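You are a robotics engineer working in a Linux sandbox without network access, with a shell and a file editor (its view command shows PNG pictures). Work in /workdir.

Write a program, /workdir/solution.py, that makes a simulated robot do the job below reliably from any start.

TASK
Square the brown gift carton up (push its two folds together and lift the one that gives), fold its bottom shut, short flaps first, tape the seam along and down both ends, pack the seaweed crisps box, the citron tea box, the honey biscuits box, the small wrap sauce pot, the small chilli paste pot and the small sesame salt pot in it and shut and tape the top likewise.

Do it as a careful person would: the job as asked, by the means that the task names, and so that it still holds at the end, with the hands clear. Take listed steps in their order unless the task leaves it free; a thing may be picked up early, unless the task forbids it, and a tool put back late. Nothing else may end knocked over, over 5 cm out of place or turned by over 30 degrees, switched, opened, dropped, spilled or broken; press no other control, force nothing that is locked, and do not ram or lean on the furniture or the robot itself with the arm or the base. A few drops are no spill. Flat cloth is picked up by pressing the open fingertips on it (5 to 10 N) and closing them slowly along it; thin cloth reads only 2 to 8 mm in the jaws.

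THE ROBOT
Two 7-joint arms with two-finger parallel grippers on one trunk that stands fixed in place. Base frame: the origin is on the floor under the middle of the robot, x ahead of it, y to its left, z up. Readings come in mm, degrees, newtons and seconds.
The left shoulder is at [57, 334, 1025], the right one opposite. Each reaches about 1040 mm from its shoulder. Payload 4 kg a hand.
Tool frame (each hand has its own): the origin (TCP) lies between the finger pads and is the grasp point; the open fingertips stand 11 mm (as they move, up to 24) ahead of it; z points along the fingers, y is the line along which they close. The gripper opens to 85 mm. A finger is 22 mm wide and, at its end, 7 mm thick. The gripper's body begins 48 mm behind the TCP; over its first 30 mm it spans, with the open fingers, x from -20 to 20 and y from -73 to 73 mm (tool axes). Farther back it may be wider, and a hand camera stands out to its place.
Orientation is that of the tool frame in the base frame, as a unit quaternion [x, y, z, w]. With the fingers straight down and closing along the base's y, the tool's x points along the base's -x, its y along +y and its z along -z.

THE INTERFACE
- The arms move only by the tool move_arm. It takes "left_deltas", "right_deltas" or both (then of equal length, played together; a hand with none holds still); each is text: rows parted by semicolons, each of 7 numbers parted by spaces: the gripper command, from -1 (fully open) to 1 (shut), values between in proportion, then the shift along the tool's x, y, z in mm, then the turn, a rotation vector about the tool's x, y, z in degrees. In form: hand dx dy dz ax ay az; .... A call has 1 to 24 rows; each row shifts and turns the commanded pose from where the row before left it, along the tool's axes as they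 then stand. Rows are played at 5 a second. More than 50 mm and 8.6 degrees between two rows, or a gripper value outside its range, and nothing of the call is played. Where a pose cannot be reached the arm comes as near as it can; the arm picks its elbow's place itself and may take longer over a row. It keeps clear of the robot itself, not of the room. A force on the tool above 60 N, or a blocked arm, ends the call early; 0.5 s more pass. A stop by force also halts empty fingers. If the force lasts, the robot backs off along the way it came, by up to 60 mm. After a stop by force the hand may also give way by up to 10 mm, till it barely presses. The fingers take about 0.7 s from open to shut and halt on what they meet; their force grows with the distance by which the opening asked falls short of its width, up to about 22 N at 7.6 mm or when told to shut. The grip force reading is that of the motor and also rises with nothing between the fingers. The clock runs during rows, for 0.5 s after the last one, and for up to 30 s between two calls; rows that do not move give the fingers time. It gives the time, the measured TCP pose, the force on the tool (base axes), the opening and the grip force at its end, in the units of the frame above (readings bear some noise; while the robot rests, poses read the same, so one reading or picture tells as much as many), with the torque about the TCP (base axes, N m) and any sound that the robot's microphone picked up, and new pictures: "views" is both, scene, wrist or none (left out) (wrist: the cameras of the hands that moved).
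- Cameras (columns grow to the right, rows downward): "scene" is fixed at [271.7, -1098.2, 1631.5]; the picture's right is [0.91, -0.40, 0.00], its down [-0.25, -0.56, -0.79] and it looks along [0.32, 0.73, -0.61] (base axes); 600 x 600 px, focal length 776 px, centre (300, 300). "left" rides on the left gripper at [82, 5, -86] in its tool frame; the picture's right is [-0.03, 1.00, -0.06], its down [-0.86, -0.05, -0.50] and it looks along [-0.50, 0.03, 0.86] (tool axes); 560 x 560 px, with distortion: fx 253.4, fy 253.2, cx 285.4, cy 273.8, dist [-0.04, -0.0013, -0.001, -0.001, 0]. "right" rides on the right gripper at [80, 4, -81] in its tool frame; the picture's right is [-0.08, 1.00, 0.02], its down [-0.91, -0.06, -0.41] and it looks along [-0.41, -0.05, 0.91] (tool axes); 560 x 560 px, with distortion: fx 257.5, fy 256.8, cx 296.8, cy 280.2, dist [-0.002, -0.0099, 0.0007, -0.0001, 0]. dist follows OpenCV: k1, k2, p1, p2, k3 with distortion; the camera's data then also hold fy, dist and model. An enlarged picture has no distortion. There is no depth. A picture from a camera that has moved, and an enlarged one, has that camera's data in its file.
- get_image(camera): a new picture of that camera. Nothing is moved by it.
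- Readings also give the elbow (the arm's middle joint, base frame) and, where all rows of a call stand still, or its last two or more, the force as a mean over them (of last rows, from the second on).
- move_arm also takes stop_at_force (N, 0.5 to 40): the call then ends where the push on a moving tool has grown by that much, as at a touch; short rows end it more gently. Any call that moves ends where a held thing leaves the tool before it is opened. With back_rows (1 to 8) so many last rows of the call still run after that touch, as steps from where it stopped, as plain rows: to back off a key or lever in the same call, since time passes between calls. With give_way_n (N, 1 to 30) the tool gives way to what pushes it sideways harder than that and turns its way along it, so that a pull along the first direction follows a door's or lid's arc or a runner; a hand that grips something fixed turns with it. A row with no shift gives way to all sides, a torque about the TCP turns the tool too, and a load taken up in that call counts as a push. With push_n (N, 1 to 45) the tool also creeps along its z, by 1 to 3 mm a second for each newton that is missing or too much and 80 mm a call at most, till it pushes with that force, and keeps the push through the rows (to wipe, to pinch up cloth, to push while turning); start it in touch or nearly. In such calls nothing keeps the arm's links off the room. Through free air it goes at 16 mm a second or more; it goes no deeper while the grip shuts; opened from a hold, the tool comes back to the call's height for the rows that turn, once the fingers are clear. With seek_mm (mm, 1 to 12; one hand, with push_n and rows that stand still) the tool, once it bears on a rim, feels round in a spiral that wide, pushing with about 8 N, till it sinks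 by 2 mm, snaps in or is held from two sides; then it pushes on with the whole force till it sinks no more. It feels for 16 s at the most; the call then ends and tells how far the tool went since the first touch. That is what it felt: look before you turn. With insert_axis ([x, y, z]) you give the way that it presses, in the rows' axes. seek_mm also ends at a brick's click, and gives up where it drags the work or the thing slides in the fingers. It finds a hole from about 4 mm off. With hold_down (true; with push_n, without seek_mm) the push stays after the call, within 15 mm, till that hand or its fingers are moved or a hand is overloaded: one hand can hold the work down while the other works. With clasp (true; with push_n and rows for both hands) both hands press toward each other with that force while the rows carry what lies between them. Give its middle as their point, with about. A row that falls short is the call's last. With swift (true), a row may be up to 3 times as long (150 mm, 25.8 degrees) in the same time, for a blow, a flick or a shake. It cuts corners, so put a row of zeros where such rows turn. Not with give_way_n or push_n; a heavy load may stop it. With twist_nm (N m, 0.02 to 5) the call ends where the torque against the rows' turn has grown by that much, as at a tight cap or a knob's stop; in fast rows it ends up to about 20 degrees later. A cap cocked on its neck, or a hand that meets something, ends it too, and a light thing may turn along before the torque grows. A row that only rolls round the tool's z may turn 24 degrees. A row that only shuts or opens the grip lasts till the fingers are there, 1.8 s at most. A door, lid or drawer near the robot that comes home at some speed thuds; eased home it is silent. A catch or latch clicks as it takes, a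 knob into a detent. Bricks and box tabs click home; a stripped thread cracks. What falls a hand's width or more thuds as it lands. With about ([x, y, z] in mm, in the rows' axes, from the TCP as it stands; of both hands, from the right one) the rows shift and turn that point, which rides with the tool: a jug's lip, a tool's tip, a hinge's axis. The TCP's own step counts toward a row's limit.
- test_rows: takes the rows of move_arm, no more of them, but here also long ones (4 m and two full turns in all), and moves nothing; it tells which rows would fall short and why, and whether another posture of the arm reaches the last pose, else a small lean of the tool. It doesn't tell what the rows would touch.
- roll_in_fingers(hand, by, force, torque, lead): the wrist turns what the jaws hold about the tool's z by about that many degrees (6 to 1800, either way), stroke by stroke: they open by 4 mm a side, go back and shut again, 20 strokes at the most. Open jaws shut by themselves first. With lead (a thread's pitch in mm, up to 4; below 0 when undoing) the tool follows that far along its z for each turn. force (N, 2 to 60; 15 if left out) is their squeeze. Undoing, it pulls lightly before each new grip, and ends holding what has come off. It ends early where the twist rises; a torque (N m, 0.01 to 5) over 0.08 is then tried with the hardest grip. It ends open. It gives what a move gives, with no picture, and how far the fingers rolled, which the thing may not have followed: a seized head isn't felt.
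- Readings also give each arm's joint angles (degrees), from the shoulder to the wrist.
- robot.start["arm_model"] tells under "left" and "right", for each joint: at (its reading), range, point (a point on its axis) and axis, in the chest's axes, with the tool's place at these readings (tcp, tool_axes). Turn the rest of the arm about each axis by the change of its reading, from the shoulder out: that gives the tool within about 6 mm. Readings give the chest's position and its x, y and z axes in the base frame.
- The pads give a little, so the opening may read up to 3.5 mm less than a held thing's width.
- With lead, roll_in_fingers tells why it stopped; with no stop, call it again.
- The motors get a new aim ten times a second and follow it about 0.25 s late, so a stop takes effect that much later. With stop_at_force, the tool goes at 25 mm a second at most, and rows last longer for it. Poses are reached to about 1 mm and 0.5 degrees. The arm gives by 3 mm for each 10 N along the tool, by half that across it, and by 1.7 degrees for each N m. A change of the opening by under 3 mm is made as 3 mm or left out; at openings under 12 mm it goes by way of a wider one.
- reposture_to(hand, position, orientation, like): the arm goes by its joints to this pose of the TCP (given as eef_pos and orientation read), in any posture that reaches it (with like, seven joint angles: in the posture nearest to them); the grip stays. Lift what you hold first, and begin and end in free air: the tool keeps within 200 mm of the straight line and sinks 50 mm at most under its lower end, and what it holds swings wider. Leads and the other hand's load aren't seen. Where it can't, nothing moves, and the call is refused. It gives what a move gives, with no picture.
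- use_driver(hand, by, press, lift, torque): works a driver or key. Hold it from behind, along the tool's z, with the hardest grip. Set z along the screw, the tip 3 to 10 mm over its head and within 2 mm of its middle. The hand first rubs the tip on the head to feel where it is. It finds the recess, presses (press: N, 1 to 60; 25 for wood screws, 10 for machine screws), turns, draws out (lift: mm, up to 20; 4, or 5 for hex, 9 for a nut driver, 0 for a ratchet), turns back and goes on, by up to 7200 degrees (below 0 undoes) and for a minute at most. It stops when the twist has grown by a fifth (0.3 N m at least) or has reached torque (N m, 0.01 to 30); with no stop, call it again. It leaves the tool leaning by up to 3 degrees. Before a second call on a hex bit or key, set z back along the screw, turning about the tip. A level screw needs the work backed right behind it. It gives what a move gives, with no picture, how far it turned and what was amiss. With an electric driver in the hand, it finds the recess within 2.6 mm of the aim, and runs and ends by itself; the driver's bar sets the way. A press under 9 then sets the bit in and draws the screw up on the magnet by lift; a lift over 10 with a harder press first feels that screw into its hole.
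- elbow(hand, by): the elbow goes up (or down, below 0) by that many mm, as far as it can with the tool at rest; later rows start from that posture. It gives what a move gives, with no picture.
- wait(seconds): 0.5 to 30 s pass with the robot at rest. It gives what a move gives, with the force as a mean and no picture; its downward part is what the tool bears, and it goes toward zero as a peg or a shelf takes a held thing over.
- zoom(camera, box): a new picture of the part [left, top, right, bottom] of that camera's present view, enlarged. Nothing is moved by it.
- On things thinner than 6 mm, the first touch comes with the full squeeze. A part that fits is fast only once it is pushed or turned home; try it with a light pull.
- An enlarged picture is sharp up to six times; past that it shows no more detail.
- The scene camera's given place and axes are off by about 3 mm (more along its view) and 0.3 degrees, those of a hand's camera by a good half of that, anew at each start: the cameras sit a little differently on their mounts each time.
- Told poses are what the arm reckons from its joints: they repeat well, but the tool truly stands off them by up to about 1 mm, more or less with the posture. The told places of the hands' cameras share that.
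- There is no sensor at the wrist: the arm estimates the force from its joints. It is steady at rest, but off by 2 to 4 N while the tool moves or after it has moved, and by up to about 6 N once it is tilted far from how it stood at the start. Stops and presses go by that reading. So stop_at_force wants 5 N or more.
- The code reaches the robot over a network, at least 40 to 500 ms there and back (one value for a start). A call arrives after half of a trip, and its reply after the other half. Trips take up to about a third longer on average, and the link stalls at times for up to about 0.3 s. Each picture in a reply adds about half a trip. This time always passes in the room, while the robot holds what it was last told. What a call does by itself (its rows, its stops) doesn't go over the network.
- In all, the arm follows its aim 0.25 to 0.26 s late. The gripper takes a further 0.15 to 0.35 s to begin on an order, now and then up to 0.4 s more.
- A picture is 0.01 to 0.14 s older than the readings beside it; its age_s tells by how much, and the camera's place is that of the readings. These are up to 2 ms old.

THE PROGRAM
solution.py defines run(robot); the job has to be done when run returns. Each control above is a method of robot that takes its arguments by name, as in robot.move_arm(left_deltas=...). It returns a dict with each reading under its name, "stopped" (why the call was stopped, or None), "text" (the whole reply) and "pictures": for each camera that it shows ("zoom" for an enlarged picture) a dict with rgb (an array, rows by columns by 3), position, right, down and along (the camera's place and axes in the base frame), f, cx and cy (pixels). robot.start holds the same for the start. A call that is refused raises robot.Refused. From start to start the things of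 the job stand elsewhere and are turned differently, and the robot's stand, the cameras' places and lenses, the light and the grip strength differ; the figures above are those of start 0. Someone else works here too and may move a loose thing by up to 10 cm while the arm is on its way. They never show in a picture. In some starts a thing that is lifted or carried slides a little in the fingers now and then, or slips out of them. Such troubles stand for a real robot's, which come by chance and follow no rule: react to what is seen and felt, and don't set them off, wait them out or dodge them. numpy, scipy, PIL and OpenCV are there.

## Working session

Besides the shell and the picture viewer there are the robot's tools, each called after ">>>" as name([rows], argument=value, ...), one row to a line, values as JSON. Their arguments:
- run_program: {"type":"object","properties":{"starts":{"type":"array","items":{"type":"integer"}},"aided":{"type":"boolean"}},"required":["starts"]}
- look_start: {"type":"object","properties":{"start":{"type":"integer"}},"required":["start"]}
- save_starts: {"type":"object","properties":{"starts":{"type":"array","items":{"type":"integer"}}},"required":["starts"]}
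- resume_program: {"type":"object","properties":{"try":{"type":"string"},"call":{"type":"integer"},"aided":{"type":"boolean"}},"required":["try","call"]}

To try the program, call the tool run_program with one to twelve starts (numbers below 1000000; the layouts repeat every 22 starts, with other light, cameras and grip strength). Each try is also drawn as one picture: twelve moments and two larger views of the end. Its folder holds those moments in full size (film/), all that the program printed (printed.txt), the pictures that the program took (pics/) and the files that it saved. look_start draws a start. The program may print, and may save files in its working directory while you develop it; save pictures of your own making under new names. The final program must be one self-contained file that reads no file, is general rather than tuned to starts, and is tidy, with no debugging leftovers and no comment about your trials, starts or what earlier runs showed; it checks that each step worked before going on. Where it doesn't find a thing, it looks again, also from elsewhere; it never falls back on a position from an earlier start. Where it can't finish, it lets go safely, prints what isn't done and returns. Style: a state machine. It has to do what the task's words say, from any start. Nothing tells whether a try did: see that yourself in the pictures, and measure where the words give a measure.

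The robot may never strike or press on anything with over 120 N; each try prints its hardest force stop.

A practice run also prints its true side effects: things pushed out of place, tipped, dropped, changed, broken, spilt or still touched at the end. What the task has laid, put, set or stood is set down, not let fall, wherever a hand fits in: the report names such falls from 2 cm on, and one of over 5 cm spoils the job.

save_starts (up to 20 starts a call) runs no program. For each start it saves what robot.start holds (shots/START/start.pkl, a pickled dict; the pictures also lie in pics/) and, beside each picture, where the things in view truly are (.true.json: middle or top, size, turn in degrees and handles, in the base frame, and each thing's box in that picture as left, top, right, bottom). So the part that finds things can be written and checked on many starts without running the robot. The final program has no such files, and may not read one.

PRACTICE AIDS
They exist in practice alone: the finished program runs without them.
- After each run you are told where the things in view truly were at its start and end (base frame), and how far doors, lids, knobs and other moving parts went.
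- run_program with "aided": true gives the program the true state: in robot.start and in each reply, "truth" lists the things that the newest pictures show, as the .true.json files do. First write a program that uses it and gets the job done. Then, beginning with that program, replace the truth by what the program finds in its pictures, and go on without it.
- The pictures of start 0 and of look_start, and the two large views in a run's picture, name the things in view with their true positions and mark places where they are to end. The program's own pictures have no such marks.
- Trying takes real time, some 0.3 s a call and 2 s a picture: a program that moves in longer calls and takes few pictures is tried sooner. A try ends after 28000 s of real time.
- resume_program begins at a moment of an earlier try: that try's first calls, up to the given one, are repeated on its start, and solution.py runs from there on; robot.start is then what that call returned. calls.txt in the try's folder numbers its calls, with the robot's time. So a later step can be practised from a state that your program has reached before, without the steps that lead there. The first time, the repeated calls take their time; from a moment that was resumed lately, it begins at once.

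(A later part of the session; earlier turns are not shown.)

```bash
cd /workdir; cat src/e_bench.py; sed -n 1,300p src/f_job.py
```

```text
# ---------------------------------------------------------------- the bench

def places_round(thing, reach, step, yaws):
    """Rows of (x, y, z, yaw) round a thing."""
    span = steps(-reach, reach, step)
    return np.array(list(product(thing.foot[0] + span, thing.foot[1] + span, thing.foot[2:], yaws)))


def at_places(balls, places):
    return carried(np.array(balls, float), places[:, :3], Rotation.from_rotvec(np.radians(places[:, 3:]) * UP).as_matrix())


def moved(thing, foot, yaw):
    thing = deepcopy(thing)
    thing.foot, thing.yaw = np.array(foot, float), yaw
    return thing


class Bench:
    """What stands on the table, and the ways of looking at it and reaching for it."""

    def __init__(self, robot):
        self.rig = Rig(robot)
        self.table = self.sign = self.tray = self.gun = self.carton = None
        self.goods, self.packed, self.held = [], [], {}

    def things(self):
        things = [self.table, self.sign, self.tray, self.gun, self.carton] + self.goods
        return [thing for thing in things if thing and thing not in self.held.values()]

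    def solids(self, *but):
        return [solid for thing in self.things() if thing not in but for solid in thing.solids()]

    def inward(self, points):
        """How far the points lie inside the table's front edge."""
        return (points[..., :3] - self.table.foot) @ self.table.axes[:, 0]

    def strain(self, hand, wrists, places):
        """How far the worst of these places of the wrist lies outside an easy reach."""
        wrists = at_places(np.column_stack([wrists, np.zeros(len(wrists))]), places)[..., :3]
        distance = norm(wrists - self.rig.arm[hand].shoulder)
        return np.abs(distance - np.clip(distance, 330, 680)).max(1)

    def homeward(self, hand, point, swing=0):
        return heading(yaw_of(self.rig.arm[hand].shoulder - point) + swing)

    def plan(self, hand, way, ranges, solids, **options):
        choice, merit = self.rig.best(hand, way, ranges, solids, **options)
        if merit < WORST_MERIT:
            raise Trouble('the %s hand has no room or reach for its work' % hand)
        return choice

    def reach(self, hand, poses, width=None, alone=True, others=None):
        """Bring the hand to the first of the poses; alone, the other hand makes way for it."""
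        rig, other = self.rig, OTHER[hand]
        if alone and gap_to_balls(rig.swept(hand, poses), rig.balls(other)) < 70:
            self.park(other)
        if width is not None:
            rig.jaws(**{hand: width})
        rig.approach(hand, poses, self.solids(), others)

    def expect(self, hand, pose, complaint):
        if norm(self.rig.pose(hand)[0] - pose[0]) > 9:
            raise Trouble(complaint)

    def park(self, hand):
        rest = self.rig.arm[hand].shoulder + (380, -190 * SIDE[hand], 60), leaning(-X, 15)
        self.rig.approach(hand, [rest, rest], self.solids())

    def withdraw(self, hand):
        """Draw the hand back from whatever it is near, the clearest way."""
        rig = self.rig
        position, axes = rig.aim[hand] = rig.pose(hand)
        ways = unit([-axes[:, 2], UP - axes[:, 2], UP])
        balls = carried(rig.hand(hand), position + ways[:, None] * np.array([[0], [15], [40], [80], [140]]), axes)
        gaps = np.minimum(gap_to_solids(balls, self.solids()), gap_to_balls(balls, rig.balls(OTHER[hand])))
        if gaps[0, 0] < 25:
            rig.shift(hand, 140 * ways[np.minimum(gaps, 30).sum(1).argmax()], step=12)

    def gaze(self, hand, point, radius, swing=0, slants=(35, 25, 45, 12), alone=True):
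        """Go and take a picture of what lies round the point."""
        def way(slant, more):
            toward = self.homeward(hand, point, swing + more)
            axes = leaning(toward, slant + 14)
            return [(point + 380 * (UP * cosd(slant) + toward * sind(slant)) - axes @ EYE, axes)] * 2

        others = None if alone else self.rig.balls(OTHER[hand])
        choice = self.plan(hand, way, (slants, (0, 20, -20, 40, -40)), self.solids(), width=85, wanted=35, others=others)
        self.reach(hand, way(*choice), 85, alone)
        return self.rig.view(hand, point, radius)

    def screens(self, thing):
        """Solids that may hide the thing."""
        return self.carton.screens() if isinstance(thing, (Box, Pot, Gun)) else []

    def locate(self, guesses, hands=HANDS):
        """Look for a thing that may have been moved; of several guesses at it, gives the one that fits best."""
        views, first = [], guesses[0]
        for attempt, (reach, swing) in enumerate(((110, 15), (160, 45), (220, -25))):
            for hand in hands[::-1]:
                views.append(self.gaze(hand, first.middle(), first.RADIUS + reach - 50, SIDE[hand] * swing, alone=len(hands) > 1))
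            found = deepcopy(guesses)
            for thing in found:
                thing.seek(views, reach, thing.SWING * (attempt + 1), screens=self.screens(thing))
                thing.refine(views)
            thing = max(found, key=lambda thing: thing.score + 0.03 * (thing is found[0]))
            if thing.score > thing.SURE:
                return thing
        raise Trouble('the %s is not to be found' % first.NAME)

    def confirm(self, thing, *hands, rise=False):
        """A last look from close by: corrects the thing's place, unless it has been moved."""
        views = [self.rig.view(hand, thing.middle(), thing.RADIUS) for hand in hands]
        seen = deepcopy(thing)
        seen.seek(views, thing.RADIUS / 2, min(thing.SWING, 12), rise, self.screens(thing))
        shift, spin = seen.foot - thing.foot, (seen.yaw - thing.yaw) * bool(thing.SWING)
        if seen.score < thing.SURE / 2 or norm(shift) > 12 or abs(spin) > 8:
            raise Trouble('the %s is not where it was' % thing.NAME)
        trust = np.clip(25 * norm(shift) / thing.RADIUS, 0.4, 1) * (seen.score > thing.SURE)
        thing.foot, thing.yaw = thing.foot + trust * shift, thing.yaw + trust * spin

    def find_goods(self, views, kind, count, centre, reach, taken=()):
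        """The best matches for goods of one kind, on the tray or beside it."""
        probe, found = kind(centre, 0), []
        places = places_round(probe, reach, 5, np.unique(steps(-kind.SWING, kind.SWING, 10)))
        places[:, 2] = self.floor(places)
        scores = probe.rate(views, places, probe.BLUR)
        for _ in range(count + 5):
            for other in list(taken) + found:
                scores[norm(places[:, :2] - other.foot[:2]) < (40 if other.score > other.SURE else 12)] = -9
            place = places[scores.argmax()]
            found.append(kind(place[:3], place[3]))
            found[-1].settle(views, screens=self.screens(probe))
        return sorted((good for good in found if good.score > good.SURE), key=lambda good: -good.score)[:count]

    def find_all_goods(self, spots):
        """Look for the goods that are still to be packed: on the tray, round the given spots, then farther afield."""
        wanted = {kind: 3 - sum(isinstance(good, kind) for good in self.packed) for kind in (Pot, Box)}
        around = [self.tray.foot + 150 * heading(yaw) for yaw in (-90, 0, 90)]
        self.goods = []
        for i, centre in enumerate([self.tray.foot, *spots, *around, self.tray.foot]):
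            hand = 'left' if centre[1] > -200 else 'right'
            views = [self.gaze(hand, centre + 40 * UP, 190, 25 * (i % 3 - 1) * (i > 0), (20, 35, 50, 5))]
            for kind, count in wanted.items():
                missing = count - sum(isinstance(good, kind) for good in self.goods)
                self.goods += self.find_goods(views, kind, missing, centre, 130, self.goods) if missing else []
            if len(self.goods) == sum(wanted.values()):
                return
        raise Trouble('not all goods are to be found')

    def floor(self, points):
        """The height at which a thing stands at each point."""
        on_tray = (np.abs((points[..., :3] - self.tray.foot) @ self.tray.axes)[..., :2] < (90, 125)).all(-1)
        return self.table.foot[2] + 4 * on_tray

    def take(self, hand, thing, width):
        """Shut the fingers on the thing, which then counts as part of the hand."""
        if isinstance(thing, Box):
            met = self.rig.nip(hand, width)
        else:
            self.rig.jaws(**{hand: 0})
            met = abs(self.rig.width(hand) - width) < 6
        if not met:
            self.rig.jaws(**{hand: min(85, max(width, self.rig.width(hand)) + 12)})
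            raise Trouble('the %s is not properly between the fingers' % thing.NAME)
        position, axes = self.rig.aim[hand]
        self.held[hand] = thing
        self.rig.load[hand] = carried(thing.balls(), axes.T @ (thing.foot - position), axes.T @ thing.axes)

    def release(self, hand, width):
        self.rig.jaws(**{hand: width})
        self.rig.load[hand] = NO_BALLS
        self.held.pop(hand, None)


# ---------------------------------------------------------------- the job

FOLD_CONTACT = {'left': (9, 3.7), 'right': (20, 9.3)}
FOLD_LEANS, FOLD_GAP = (20, 32, 44), 7
TAPE_WAY = ((175, 30, -56), (120, -38, -56), (120, 15, -30), (100, 12, 5), (-95, 12, 5), (-125, 15, 45),
            (-120, -38, 80), (-125, -50, 30), (-190, 60, 30))
CANTS = 0, -10, 10


def fold_pose(flat, hand, lean, gap=0):
    """Shut fingers with one corner at the crease of a fold; pushed flat, the fold would only jam."""
    out, away = SIDE[hand] * flat.axes[:, 0], flat.axes[:, 1]
    slope, height = FOLD_CONTACT[hand]
    axes = frame((-UP * cosd(slope) - out * sind(slope)) * cosd(lean) + away * sind(lean), out * cosd(slope) - UP * sind(slope))
    corner = axes @ (-11, -7 * np.sign(axes[2, 1]), fingertip(0))
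    return flat.at(SIDE[hand] * (185 + gap), 0, height) - corner, axes


def swung(flat, corner):
    """How far the right fold has swung from where it lay when the carton is opened to this angle."""
    proud = CARD * min(1, corner / 60)
    return flat.axes @ (160 * cosd(corner) + proud * sind(corner) - 160, 0, 160 * sind(corner) - proud * cosd(corner) - 5.6)


class Job(Bench):
    """The states of the work. Each gives the name of the next one."""

    def __init__(self, robot):
        super().__init__(robot)
        self.grip = self.cant = self.gun_home = self.way_back = None
        self.guesses, self.taped = [], 0

    # ---- looking

    def survey(self):
        rig, views = self.rig, []
        unknown = [block((900, 0, 440), (1100, 3000, 880)), block((1100, 0, 900), (660, 3000, 300))]
        for hand, across in (('right', -560), ('right', -290), ('left', 200), ('left', -20)):
            axes = leaning(unit(self.homeward(hand, np.array([560, across, 0])) - X), 27)
            pose = np.array([570, across, 1150]) - axes @ EYE, axes
            rig.approach(hand, [pose, pose], unknown)
            views.append(rig.view(hand))
        flat = FlatCarton((650, -280, 740), -95)
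        flat.seek(views, (150, 320), 45, rise=True)
        _, y, z = flat.foot
        self.table, self.sign = Table((490, y, z), 0), Sign((880, y, z), -90)
        self.tray, self.gun, self.carton = Tray((680, y + 380, z), 0), Gun((700, y - 280, z), 0), flat
        for thing, reach, swing in ((self.table, (110, 0), 20), (self.sign, (130, 220), 45), (self.tray, 170, 90), (self.gun, 170, 70)):
            thing.seek(views, reach, swing)
        for thing in self.things():
            if thing.score < thing.SURE:
                raise Trouble('the %s is not to be found' % thing.NAME)
        self.find_all_goods([])
        return 'make_room'

    def inspect(self):
        """See how the carton stands, and go on with what is due."""
        carton = self.carton = self.locate(self.guesses + [self.carton])
        self.guesses = []
        if isinstance(carton, FlatCarton):
            return 'make_room'
        if carton.lying:
            return 'square_up' if carton.angle['corner'] < 79 and not self.taped else 'roll_over'
        if carton.sealed:
            return 'check_tape' if self.taped == carton.floored else 'roll_over'
        if carton.floored and len(self.packed) < 6:
            return 'count_goods'
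        if carton.angle['near'] > 20:
            return 'press_flaps' if carton.angle['far'] > 25 else 'fold_long_flaps'
        return 'fold_short_flaps'

    # ---- squaring up

    def make_room(self):
        """Slide the flat carton to where both hands can get at its folds."""
        rig, flat = self.rig, self.carton
        places = places_round(flat, 80, 10, flat.yaw + steps(-30, 30, 5))
        change = places - np.append(flat.foot, flat.yaw)
        solids, rim = self.solids(flat, self.table), outline(flat.shape()[0], 25)[::2, :4] * (1, 1, 0, 0) + (0, 0, 12, 0)
        merit = -norm(change * (0.04, 0.04, 0, 0.1)) - 6 * change.any(1) - 0.5 * np.maximum(np.abs(places[:, 3] + 88) - 14, 0)
        merit += np.minimum(self.inward(at_places([(-185, 0, 0, 0), (15, -48, 0, 0), (185, 0, 0, 0)], places)).min(1) - 85, 0)
        for share in (0.5, 1):
            merit += 3 * np.minimum(gap_to_solids(at_places(rim, places - (1 - share) * change), solids) - 8, 0)
        for hand in HANDS:
            merits = []
            for lean in FOLD_LEANS:
                pose = fold_pose(FlatCarton((0, 0, 0), 0), hand, lean, FOLD_GAP)
                gap = gap_to_solids(at_places(carried(hand_balls(0), *pose), places), solids)
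                merits.append(2 * np.minimum(gap - 9, 0) - 0.4 * self.strain(hand, [backed(pose, 310)[0]], places))
            merit += np.max(merits, 0)
        change = change[merit.argmax()]
        self.note = merit.max()
        if merit.max() < -25 and not self.gun_home:
            return 'draw_gun_aside'
        if not change.any():
            return 'open_up'

        def way(tilt, swing):
            axes = leaning(self.homeward('right', flat.foot, swing), tilt)
            ends = [touching(flat.at(0, 0, 12) + share * change[:3], turn(UP, share * change[3]) @ axes, -UP, 85) for share in (0, 1)]
            return [shifted(ends[0], 130 * UP), *ends, shifted(ends[1], 60 * UP)]

        choice = self.plan('right', way, ((15, 30), (0, 30, -30)), solids, width=85)
        self.reach('right', way(*choice), 85)
        self.confirm(flat, 'right')
        _, start, end, off = way(*choice)
        self.guesses = [moved(flat, flat.foot + change[:3], flat.yaw + change[3])]
        rig.go('right', shifted(start, 6 * UP))
        rig.bear('right', -UP, 4)
        rig.go('right', shifted(end, rig.aim['right'][0] - start[0]), step=6, twist=2, rest=2)
        rig.go('right', off, step=10)
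        return 'inspect'

    def draw_gun_aside(self):
        """Slide the tape gun a little away from the carton; it goes back to its place after the taping."""
        rig, flat, grip = self.rig, self.carton, Gun.grip(20, 0)
        self.grasp_gun(grip)
        home = self.gun
        aside = moved(home, home.foot + 35 * flat.axes[:, 0], home.yaw + np.clip(flat.yaw + 90 - home.yaw, -20, 20))
        above, down = aside.way_down(grip, self.cant)
        rig.go('right', down, step=4, twist=2)
        self.release('right', 50)
        self.gun, self.gun_home = aside, home
        rig.go('right', above, step=15)
        return 'inspect'

    def drift(self):
        """How far the carton is best moved along while it opens, to have room and reach for squaring it."""
        flat, drifts = self.carton, steps(-90, 50, 10)
        places = np.array([(*flat.at(drift, 0, 0), flat.yaw) for drift in drifts])
        overhang = [(-185 - out, y, 0.87 * out, CARD) for out in (15, 30, 45, 60) for y in steps(-126, 126, 30)]
        fingers = carried(hand_balls(0), *fold_pose(FlatCarton((0, 0, 0), 0), 'left', FOLD_LEANS[1], FOLD_GAP))
        halo = at_places(np.vstack([overhang, fingers, (205, -15, 70, 30), (-275, -50, 35, 5)]), places)
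        merit = 2 * np.minimum(gap_to_solids(halo, self.solids(flat, self.table)) - 20, 0) - 0.01 * np.abs(drifts)
        merit += np.minimum(self.inward(at_places([(15, -116, 0, 0)], places))[:, 0] - 18, 0)
        return drifts[np.argmax(merit - 0.2 * self.strain('left', [(-70, -375, 190)], places))] * flat.axes[:, 0]

    def open_up(self):
        """Push the two folds together, and lift the right one as it gives."""
        rig, flat, drift = self.rig, self.carton, self.drift()

        def way(hand, lean):
            poses = [shifted(fold_pose(flat, hand, lean, FOLD_GAP), height * UP) for height in (90, 14)]
            for corner in (2, 4, 6, 8, 11, 14, 18, 22, *range(27, 73, 5)):
                squeeze = np.interp(corner, (2, 8, 22, 40), (21, 21, 9, 4))
                offset = np.interp(corner, (22, 72), (0, 1)) * drift + (hand == 'right') * swung(flat, corner)
                poses.append(shifted(fold_pose(flat, hand, lean, -squeeze), offset))
            return poses

        leans, solids = {}, self.solids(flat, self.table)
        for hand in HANDS[::-1]:
            leans[hand] = self.plan(hand, way, ((hand,), FOLD_LEANS), solids, wanted=8)[1]
            self.reach(hand, way(hand, leans[hand]), 0, alone=hand == 'right')
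        self.confirm(flat, *HANDS, rise=True)
        paths, errors = {hand: way(hand, leans[hand]) for hand in HANDS}, {}
        rig.move({hand: paths[hand][1:2] for hand in HANDS}, step=15)
        for hand, (slope, height) in FOLD_CONTACT.items():
            sunk = paths[hand][1][0][2] - rig.touch(hand, -35 * UP)[0][2]
            errors[hand] = 14 + height - 22 * sind(slope) - sunk
            paths[hand] = [shifted(pose, errors[hand] * UP) for pose in paths[hand]]
            rig.go(hand, shifted(paths[hand][1], -13.5 * UP))
        if abs(errors['left'] - errors['right']) > 4.5:
            raise Trouble('a hand came down on something else than the table')
        error = flat.foot[2] + np.mean(list(errors.values())) - self.table.foot[2]
        flat.foot[2] = self.table.foot[2]
        for thing in self.things():
            thing.foot = thing.foot + error * UP
        self.guesses = [Carton(flat.at(80 * cosd(corner) - 80, 0, 0) + drift, flat.yaw, corner) for corner in (24, 14, 34)]
        rig.move({hand: paths[hand][2:10] for hand in HANDS}, step=3)
        rig.move({hand: paths[hand][10:] for hand in HANDS}, step=8, rest=10)
        back = [shifted(paths['right'][-1], swung(flat, corner) - swung(flat, 72)) for corner in range(67, 26, -5)]
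        rig.go('right', *back, shifted(back[-1], 12 * flat.axes[:, 0]), shifted(back[-1], 12 * flat.axes[:, 0] + 90 * UP), step=12)
        rig.shift('left', -11 * flat.axes[:, 0])
        rig.shift('left', 110 * UP)
        return 'inspect'

    def square_up(self):
        """The creases spring back by half, so pin the carton by its lowest flap and bend them far past square."""
        rig, carton = self.rig, self.carton
        first = carton.angle['corner']

        def pin(tilt, swing, roll):
            toward = heading(carton.yaw - 90 + swing)
            pose = touching(carton.at(40 - 80 * cosd(carton.angle['corner']), -116, CARD), leaning(toward, tilt, roll), -UP)
            return [shifted(pose, 90 * toward + 60 * UP), shifted(pose, 35 * toward + 14 * UP), shifted(pose, 8 * UP), pose]

        def pushed(lean, corner):
            flat = FlatCarton(carton.at(80 - 80 * cosd(carton.angle['corner']), 0, 0), carton.yaw)
            down = -flat.axes @ (cosd(max(corner, 70)), 0, sind(max(corner, 70)))
            return shifted(fold_pose(flat, 'right', lean), swung(flat, corner) + 14 * down)

        def push(lean):
            start = shifted(pushed(lean, first), 18 * carton.axes[:, 0])
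            return [shifted(start, 90 * UP), start] + [pushed(lean, corner) for corner in steps(first + 5, 138, 6)]

        lean, = self.plan('right', push, (FOLD_LEANS,), self.solids(carton))
        self.reach('right', push(lean), 0, others=rig.swept('left', pin(52, -25, 270)))
        others = rig.swept('right', push(lean), rig.posture('right'))
        choice = self.plan('left', pin, ((52, 58, 46), (-10, -25, 5, -40), (270, 90)), self.solids(carton, self.table), others=others)
        self.reach('left', pin(*choice), 0, alone=False, others=others)
        self.confirm(carton, *HANDS)
        rig.go('left', *pin(*choice)[1:3], step=15)
        rig.bear('left', -UP, 6)
        self.guesses = [Carton(carton.at(80 * (cosd(corner) - cosd(first)), 0, 0), carton.yaw, corner) for corner in (86, 74, 62, 50)]
        swing_back = [pushed(lean, corner) for corner in steps(135, 66, 6)]
        rig.go('right', *push(lean)[1:], step=16, rest=5)
        rig.go('right', *swing_back, *swing_back[::-1], pushed(lean, 139), step=16, rest=10)
        rig.go('right', *swing_back, shifted(swing_back[-1], 80 * UP), step=16)
        rig.go('left', *pin(*choice)[2::-1], step=15)
        return 'inspect'

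    # ---- turning the carton

    def work_site(self):
        """A place near the carton with room all round, which both arms reach well."""
        places = places_round(self.carton, 130, 10, steps(-90, -70, 5))
        hands = [(172 * s, y, 62, 36) for s in (-1, 1) for y in (-50, 0, 40)] + [(195 * s, -50, 25, 8) for s in (-1, 1)]
        body = [(x, y, z, 10) for x in steps(-108, 108, 54) for y, z in ((-126, 10), (0, 10), (126, 10), (160, 130))]
        solids = self.solids(self.carton, self.table, self.gun) + (self.gun_home or self.gun).solids()
        merit = 1.5 * np.minimum(gap_to_solids(at_places(hands + body, places), solids) - 18, 0)
        merit += 2 * np.minimum(self.inward(at_places([(-108, -84, 0, 0), (108, -84, 0, 0)], places)).min(1) - 35, 0)
        merit -= 0.4 * self.strain('left', [(-390, 17, 230), (-300, 0, 420), (-100, -200, 430)], places)
        merit -= 0.4 * self.strain('right', [(370, 30, 300), (-400, -280, 220), (-80, 0, 520), (0, -280, 410)], places)
        merit -= norm((places - np.append(self.carton.foot, self.carton.yaw)) * (0.02, 0.02, 0, 0.05))
        return places[merit.argmax()]

    def roll_over(self):
        """Clasp the carton between the hands and give it a quarter turn, the side toward the robot going up."""
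        rig, before, site = self.rig, self.carton, self.work_site()
        corner = before.angle['corner'] if before.lying else 180 - before.angle['corner']
        after = Carton(site[:3], site[3], corner, not before.lying, self.taped > 0)

        def clasp(hand, rise, stance, lean, rolled, lift, gap):
            share, (cone, facing) = rolled / 90, stance
            middle = before.foot + share * (after.foot - before.foot)
            middle[2] += before.height() * cosd(rolled) + after.height() * sind(rolled) + lift
            body = turn(UP, before.yaw + share * (after.yaw - before.yaw)) @ turn(X, -rolled)
            toward = turn(X, -lean) @ -Y
            tool = frame(-SIDE[hand] * X * cosd(cone) - toward * sind(cone), facing * toward)
            return middle + body @ ((SIDE[hand] * (108.5 + gap), 0, rise) - tool @ (11 * facing, 0, fingertip(30))), body @ tool

        def way(*choice):
            stages = [(0, 70, 45), (0, 0, 14), (0, 0, -8), *[(rolled, 22, -8) for rolled in range(0, 91, 10)],
                      (90, 0, -8), (90, 0, 12), (90, 70, 35)]
            return [clasp(*choice, *stage) for stage in stages]

        plans = []
        for rise in (0, 16):
            ranges = (rise,), ((35, 1), (42, 1), (48, 1), (48, -1), (55, -1)), (15, 5, 25, -5)
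            plans.append([rig.best(hand, way, ((hand,), *ranges), self.solids(before), 30) for hand in HANDS])
            if min(merit for _, merit in plans[-1]) > -12:
                break
        plan = max(plans, key=lambda plan: plan[0][1] + plan[1][1])
        if min(merit for _, merit in plan) < WORST_MERIT:
            raise Trouble('the hands have no room or reach to turn the carton')
        for choice, _ in plan[::-1]:
            self.reach(choice[0], way(*choice), 30, alone=choice[0] == 'right')
        self.confirm(before, *HANDS)
        self.guesses = [after]
        for part, step in ((slice(1, 2), 15), (slice(2, 3), 4), (slice(3, -3), 10), (slice(-3, -1), 4), (slice(-1, None), 15)):
            rig.move({choice[0]: way(*choice)[part] for choice, _ in plan}, step=step, twist=4)
        return 'inspect'

    # ---- folding the flaps

    def combing(self, side, along, tilt, roll):
        """Poses in which the open hand folds a flap with one finger, to end astride of it and the opposite one."""
        carton, poses = self.carton, []
        out = -carton.on_flap(side, 0, 0)[1]
        crease = np.cross(UP, out)
        axes = leaning(-crease, tilt, roll)
        corner = axes @ (-11 * np.clip(axes[2, 0] * 99, -1, 1), 0, fingertip(85)) + 42.5 * out
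        last = 64 if side in SHORT_FLAPS else 39
        for angle in np.linspace(carton.angle[side], 90, 10):
            radius = np.interp(angle, (0, 70), (62, last))
            poses.append((carton.on_flap(side, angle, radius)[0] + along * crease - corner, axes))
        return [shifted(poses[0], 90 * UP + 20 * out), shifted(poses[0], 20 * out)] + poses

    def fold_short_flaps(self):
        """Each hand folds one, so that the pushes cancel; the right hand then keeps both down."""
        rig, carton = self.rig, self.carton

        def poking(tilt, swing, roll):
            axes, poses = leaning(heading(carton.yaw + 180 + swing), tilt, roll), []
            for angle in np.linspace(carton.angle['left'], 90, 10):
                point, push = carton.on_flap('left', angle, np.interp(angle, (40, 90), (62, 42)))
                poses.append(touching(point + 15 * carton.axes[:, 1], axes, push))
            return [shifted(poses[0], 70 * UP - 70 * carton.axes[:, 0]), shifted(poses[0], -16 * carton.axes[:, 0])] + poses

        solids = self.solids(carton) + carton.sides(*LONG_FLAPS)
        right = self.plan('right', self.combing, (('right',), (15,), (8, 15, 2), (0, 180)), solids, width=85)
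        self.reach('right', self.combing(*right), 85)
        left = self.plan('left', poking, ((62, 70, 54), (0, 12, 24), (0, 180, 90, 270)), solids + carton.sides('left')[:1],
                         others=rig.swept('right', self.combing(*right)[:7], rig.posture('right')))
        self.reach('left', poking(*left), 0, alone=False)
        self.confirm(carton, *HANDS)
        paths = {'left': poking(*left), 'right': self.combing(*right)}
        rig.move({hand: paths[hand][1:2] for hand in HANDS})
        rig.move({hand: paths[hand][2:8] for hand in HANDS}, step=9)
        for hand in HANDS:
```

```bash
cd /workdir; sed -n 300,640p src/f_job.py
```

```text
        for hand in HANDS:
            rig.go(hand, *paths[hand][8:], shifted(paths[hand][-1], -3 * UP), step=9)
            carton.angle[hand] = 90
            self.expect(hand, paths[hand][-1], 'a short flap does not go down')
        rig.shift('left', 50 * UP - 90 * carton.axes[:, 0])
        return 'fold_long_flaps'

    def fold_long_flaps(self):
        """The left hand turns the near one in and holds the carton by it, while the right hand folds the far one."""
        rig, carton = self.rig, self.carton
        right, away, _ = carton.axes.T

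        def pinching(lean, roll):
            poses = []
            for angle in steps(carton.angle['near'], 62, 8):
                point, push = carton.on_flap('near', angle, 62)
                up = np.cross(right, push)
                poses.append((point + push * CARD / 2 - 100 * right, frame(right * sind(lean) - up * cosd(lean), up) @ turn(UP, roll)))
            return [backed(poses[0], 75)] + poses + [shifted(poses[-1], -45 * right), shifted(poses[-1], 40 * UP - 80 * right)]

        def hooking(along, tilt, swing, roll):
            axes, poses = leaning(heading(carton.yaw - 90 + swing), tilt, roll), []
            for angle in range(0, 91, 10):
                edge, push = carton.on_flap('far', angle, FLAP)[0], carton.on_flap('far', max(angle, tilt), 0)[1]
                below = np.interp(angle, (30, 90), (14, 42)) * np.cross(right, push)
                poses.append(touching(edge + below + along * right, axes, push))
            return [shifted(poses[0], 45 * UP + 12 * away), shifted(poses[0], 12 * away)] + poses

        pinch = self.plan('left', pinching, ((70, 78, 60, 86, 50), (0, 180)), self.solids(carton), others=rig.balls('right'))
        self.reach('left', pinching(*pinch), 40, alone=False)
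        self.confirm(carton, *HANDS)
        rig.go('left', pinching(*pinch)[1], step=15)
        rig.jaws(left=0)
        rig.go('left', *pinching(*pinch)[2:-2], twist=4)
        carton.angle['near'] = 60
        rig.go('right', backed(rig.aim['right'], 120))
        ranges = (-30, 0), (25, 35, 45), (0, 25, -25), (0, 180)
        hook = self.plan('right', hooking, ranges, self.solids(carton) + carton.sides('near'), others=rig.balls('left'))
        self.reach('right', hooking(*hook), 0, alone=False)
        rig.go('right', *hooking(*hook)[1:], hooking(40, *hook[1:])[-1], step=9)
        rig.bear('right', -UP, 8)
        rig.jaws(left=14)
        rig.go('left', *pinching(*pinch)[-2:], step=12)
        carton.angle.update(near=30, far=90)
        ranges = ('near',), (-62,), (42, 50, 34, 58), (180, 0)
        comb = self.plan('left', self.combing, ranges, self.solids(carton), width=85, others=rig.balls('right'))
        self.reach('left', self.combing(*comb), 85, alone=False)
        rig.go('left', *self.combing(*comb)[1:], step=9)
        rig.bear('left', -UP, 10)
        carton.angle['near'] = 90
        self.expect('left', self.combing(*comb)[-1], 'the long flaps do not lie flat')
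        rig.go('right', backed(rig.aim['right'], 70))
        return 'take_gun'

    def press_flaps(self):
        """Long flaps that were shut before are pressed down together, from above."""
        rig, carton = self.rig, self.carton

        def way(tilt, roll):
            pose = self.combing('near', -62, tilt, roll)[-1]
            return [shifted(pose, 120 * UP), pose]

        choice = self.plan('left', way, ((42, 50, 34, 58), (180, 0)), self.solids(carton), width=85)
        self.reach('left', way(*choice), 85)
        rig.go('left', way(*choice)[1], step=8)
        rig.bear('left', -UP, 10)
        carton.angle.update(near=90, far=90)
        self.expect('left', way(*choice)[1], 'the long flaps do not lie flat')
        return 'take_gun'

    # ---- taping

    def gun_pose(self, along, height, lean, grip=None):
        """The hand's pose that puts the roller's middle over the seam; lean swings the handle to the left."""
        position, axes = grip or self.grip
        gun = self.carton.axes @ np.column_stack([(sind(lean), 0, -cosd(lean)), (cosd(lean), 0, sind(lean)), -Y])
        return self.carton.top(along, 0, height) + gun @ (position - Gun.ROLLER), gun @ axes

    def grasp_gun(self, grip):
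        choice = self.plan('right', self.gun.way_down, ((grip,), CANTS), self.solids(self.gun, self.table), width=50, fussy=6)
        self.reach('right', self.gun.way_down(*choice), 50, alone=False)
        self.confirm(self.gun, 'right')
        self.rig.creep('right', self.gun.way_down(*choice)[1])
        self.take('right', self.gun, 22)
        self.grip, self.cant = choice

    def take_gun(self):
        rig = self.rig

        def taping(grip):
            return [self.gun_pose(*stage, grip) for stage in TAPE_WAY]

        def merit(choice):
            grips, solids = (Gun.grip(*choice),), self.solids(self.gun, self.table)
            picking = rig.best('right', self.gun.way_down, (grips, CANTS), solids, 50, fussy=6)[1]
            return picking / 2 + rig.best('right', taping, (grips,), solids, 22)[1] - abs(choice[0] - 25) / 4

        self.grasp_gun(Gun.grip(*max(product((25, 35, 15), (180, 0)), key=merit)))
        rig.shift('right', 110 * UP, step=10)
        return 'tape'

    def tape(self):
        """Up the right wall, along the seam and down the left wall; the left hand steadies the carton."""
        rig, carton = self.rig, self.carton
        right, wall, top = carton.axes[:, 0], 108.5 + Gun.ROLLER_RADIUS, Gun.ROLLER_RADIUS
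        roller = self.grip[1].T @ (Gun.ROLLER - self.grip[0])

        def roll(start, end, push, depth):
            """Press the roller on at the start, and roll it to the end."""
            start, end = self.gun_pose(*start), self.gun_pose(*end)
            rig.go('right', shifted(start, -8 * push), step=12, twist=5)
            rig.go('right', start, step=4)
            rig.bear('right', push, depth, roller)
            rig.go('right', shifted(end, rig.aim['right'][0] - start[0]), step=4)

        self.reach('right', [self.gun_pose(*stage) for stage in TAPE_WAY], alone=False, others=NO_BALLS)
        rig.go('right', self.gun_pose(wall + 25, -38, -56))
        roll((wall, -38, -56), (wall, -7, -56), -right, 6)
        rig.go('right', self.gun_pose(wall + 6, -7, -56), self.gun_pose(wall + 3, top + 6, -30), step=8, twist=5)
        roll((99, top, 5), (-20, top, 5), -UP, 5)
        carton.sealed = True
        rig.shift('left', 60 * UP - 20 * right, step=10)
        self.park('left')
        rig.shift('right', -75 * right, step=4)
        rig.go('right', self.gun_pose(-95, top + 8, 5), self.gun_pose(-wall - 6, top + 8, 45), self.gun_pose(-wall - 8, -7, 80), step=8, twist=5)

        def steady(along, across, tilt, swing, roll):
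            pose = touching(carton.top(along, across), leaning(self.homeward('left', carton.foot, swing), tilt, roll), -UP, 30)
            return [shifted(pose, 70 * UP), shifted(pose, 3 * UP)]

        ranges = (-15, -45, -70, 20), (-20, -50), (35, 45, 27), (0, -20, 20, -40), (0, 180)
        if rig.best('left', steady, ranges, self.solids(carton), 30, 25, rig.balls('right'))[1] < WORST_MERIT:
            rig.call('elbow', hand='right', by=60)
        choice = self.plan('left', steady, ranges, self.solids(carton), width=30, wanted=25, others=rig.balls('right'))
        self.reach('left', steady(*choice), 30, alone=False)
        rig.go('left', steady(*choice)[1], step=10)
        rig.bear('left', -UP, 9)
        roll((-wall, -7, 80), (-wall, -38, 80), right, 6)
        rig.go('right', self.gun_pose(-wall - 3, -38, 80), step=4)
        rig.go('left', steady(*choice)[0], step=10)
        self.park('left')
        rig.go('right', self.gun_pose(-wall - 3, -50, 55), self.gun_pose(-wall - 3, -50, 30), self.gun_pose(-wall - 60, -40, 30), step=6, twist=3)
        rig.go('right', self.gun_pose(*TAPE_WAY[-1]))
        return 'stow_gun'

    def stow_gun(self):
        rig, home = self.rig, self.gun_home or self.gun
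        above, down = home.way_down(self.grip, self.cant)
        self.reach('right', [above, down], alone=False)
        rig.go('right', shifted(down, 25 * UP), step=12)
        rig.touch('right', -40 * UP)
        self.release('right', 50)
        self.gun, self.gun_home = home, None
        rig.go('right', above, step=15)
        return 'inspect'

    def check_tape(self):
        carton, views = self.carton, []
        for hand in HANDS[::-1]:
            swing = carton.yaw - 90 + 65 * SIDE[hand] - yaw_of(self.homeward(hand, carton.foot))
            views.append(self.gaze(hand, carton.top(), 150, swing, (48, 56, 42)))
        if carton.bare_spots(views):
            print('The tape does not cover the seam and both ends; taping again.')
            return 'press_flaps'
        self.taped += 1
        return 'finish' if carton.floored else 'roll_over'

    # ---- packing

    def handling(self, hand, good, width, azimuths, tilt, lift, but):
        """The best way down to the good with this grip, as a function, and its merit."""
        def way(azimuth):
            pose = good.at(0, 0, 31), good.axes @ leaning(heading(azimuth), tilt)
            return [shifted(pose, lift * UP), pose]

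        solids = self.solids(but, self.table)
        choice, merit = self.rig.best(hand, way, (azimuths,), solids, width + 11, wanted=7, fussy=0)
        return lambda: way(*choice), merit

    def transfer_plan(self, hand, good, start, end, lift):
        """Merit, width, way to the start and way to the end of the best grip for moving the good."""
        plans = [(-np.inf,)]
        for (rank, tilt), (width, azimuths) in product(enumerate((10, -12, 18, 0, 30, -20, 40)), good.GRIPS):
            if max(plan[0] for plan in plans) < -5 - rank:
                put, merit = self.handling(hand, end, width, azimuths, tilt, lift, good)
                if merit > WORST_MERIT:
                    fetch, more = self.handling(hand, start, width, azimuths, tilt, 80, good)
                    plans.append((merit + more - rank, width, fetch, put))
        return max(plans, key=lambda plan: plan[0])

    def relay_spots(self, good):
        """Free places on the table between the two arms, the most promising first."""
        places = places_round(self.carton, 330, 15, (0,))
        gap = gap_to_solids(at_places([(0, 0, 20, 45), (0, 0, 125, 80)], places), self.solids(self.table, good))
        merit = np.minimum(gap - 25, 0) + 2 * np.minimum(self.inward(places) - 60, 0)
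        for hand, easy in (('left', 760), ('right', 660)):
            merit -= 0.3 * np.maximum(norm(places[:, :2] - self.rig.arm[hand].shoulder[:2]) - easy, 0)
        for _ in range(4):
            foot = places[merit.argmax(), :3]
            merit[norm(places[:, :3] - foot) < 40] = -np.inf
            for swing in (0, -35, 35, 90) if good.SWING else (0,):
                yield moved(good, foot, yaw_of(self.homeward('right', foot)) + 90 + swing)

    def count_goods(self):
        self.find_all_goods([good.foot for good in self.goods if norm(good.foot - self.tray.foot) > 130])
        return 'pack'

    def pack(self):
        """The pots go in first and the boxes on top of them; what neither hand can bring alone is passed on over the table."""
        layer, index = divmod(len(self.packed), 3)
        kind, spacing = ((Pot, 58), (Box, 53))[layer]
        slot = kind(self.carton.at((-1, 1, 0)[index] * spacing, 0, 2 * CARD + layer * Pot.HEIGHT), self.carton.yaw + 90)
        lift = 190 - layer * Pot.HEIGHT
        goods = sorted((good for good in self.goods if isinstance(good, kind)), key=lambda good: good.foot[1])

        def plans():
            for good in goods:
                for hand in HANDS[::-1]:
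                    yield *self.transfer_plan(hand, good, good, slot, lift), hand, good, slot
                for spot in self.relay_spots(good):
                    onward = self.transfer_plan('right', good, spot, slot, lift)[0]
                    if onward > WORST_MERIT:
                        merit, *rest = self.transfer_plan('left', good, good, spot, 80)
                        yield min(merit, onward - 3), *rest, 'left', good, spot

        best = (-np.inf,)
        for tried, plan in enumerate(plans()):
            best = max(best, plan, key=lambda plan: plan[0])
            if best[0] > -14 - 2 * tried:
                break
        if best[0] < WORST_MERIT:
            raise Trouble('the hands have no room or reach for the next %s' % kind.NAME)
        self.transfer(*best[1:])
        if best[-1] is slot:
            self.goods.remove(best[-2])
            self.packed.append(slot)
        return 'pack' if self.goods else 'inspect'

    def transfer(self, width, fetch, put, hand, good, end):
        rig = self.rig
        self.reach(hand, fetch(), min(85, width + 13))
        self.confirm(good, hand)
        rig.creep(hand, fetch()[1])
        self.take(hand, good, width)
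        self.way_back = fetch()
        rig.go(hand, fetch()[0], step=15)
        self.set_down(hand, put())
        good.foot, good.yaw = end.foot, end.yaw

    def set_down(self, hand, way):
        """A box is held too lightly for its touch to be felt."""
        rig = self.rig
        self.reach(hand, way)
        rig.go(hand, shifted(way[1], 45 * UP), step=15)
        if isinstance(self.held[hand], Box):
            rig.creep(hand, way[1])
        else:
            rig.creep(hand, shifted(way[1], 8 * UP))
            rig.touch(hand, -21 * UP)
        self.release(hand, rig.width(hand) + 8)
        rig.go(hand, way[0], step=15)

    # ---- ending and recovering

    def finish(self):
        for hand in HANDS:
            self.park(hand)

    def put_down(self):
        """Set down whatever is still held, and note where anything was lost."""
        rig = self.rig
        for hand, thing in list(self.held.items()):
            if not len(rig.load[hand]):
                self.gun_home = self.gun_home or (deepcopy(thing) if thing is self.gun else None)
                thing.foot = np.append(rig.pose(hand)[0][:2], thing.foot[2])
                self.release(hand, min(85, rig.opening[hand] + 10))
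            elif thing is self.gun:
                self.withdraw(hand)
                self.stow_gun()
            else:
                self.withdraw(hand)
                self.set_down(hand, self.way_back)

    def recover(self, state):
        """Get the hands free and clear after a Trouble; gives the state from which to try again."""
        rig = self.rig
        if state == 'survey':
            return state
        if state == 'fold_long_flaps' and rig.opening['left'] < 1:
            rig.jaws(left=14)
        if state != 'take_gun':
            self.withdraw('left')
        self.put_down()
        self.withdraw('right')
        if state in ('draw_gun_aside', 'take_gun', 'tape', 'stow_gun'):
            self.gun = self.locate([self.gun], ('right',))
        if state == 'take_gun':
            return state
        if isinstance(self.carton, Carton):
            self.carton.let_go()
        return 'inspect'

    def undone(self):
        squared = isinstance(self.carton, Carton) and self.carton.angle['corner'] >= 79
        parts = {'squaring the carton up': squared, 'shutting and taping its bottom': self.taped > 0,
                 'packing %d of the six goods' % (6 - len(self.packed)): len(self.packed) == 6,
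                 'shutting and taping its top': self.taped > 1}
        return [part for part, done in parts.items() if not done]


def run(robot):
    job, state, failed, visits = Job(robot), 'survey', False, Counter()
    while state:
        stage = state, job.taped, len(job.packed)
        visits[stage] += 1
        if visits[stage] > (20 if state == 'inspect' else 6):
            break
        try:
            state, failed = job.recover(state) if failed else getattr(job, state)(), False
        except (Trouble, robot.Refused) as trouble:
            print('Trouble in %s: %s' % (state, trouble))
            failed = True
    if state:
        for step in (job.put_down, lambda: job.withdraw('left'), lambda: job.withdraw('right')):
            with suppress(Trouble, robot.Refused):
                step()
    print('Not done: %s.' % '; '.join(job.undone()) if job.undone() else 'The carton is packed, shut and taped.')
```

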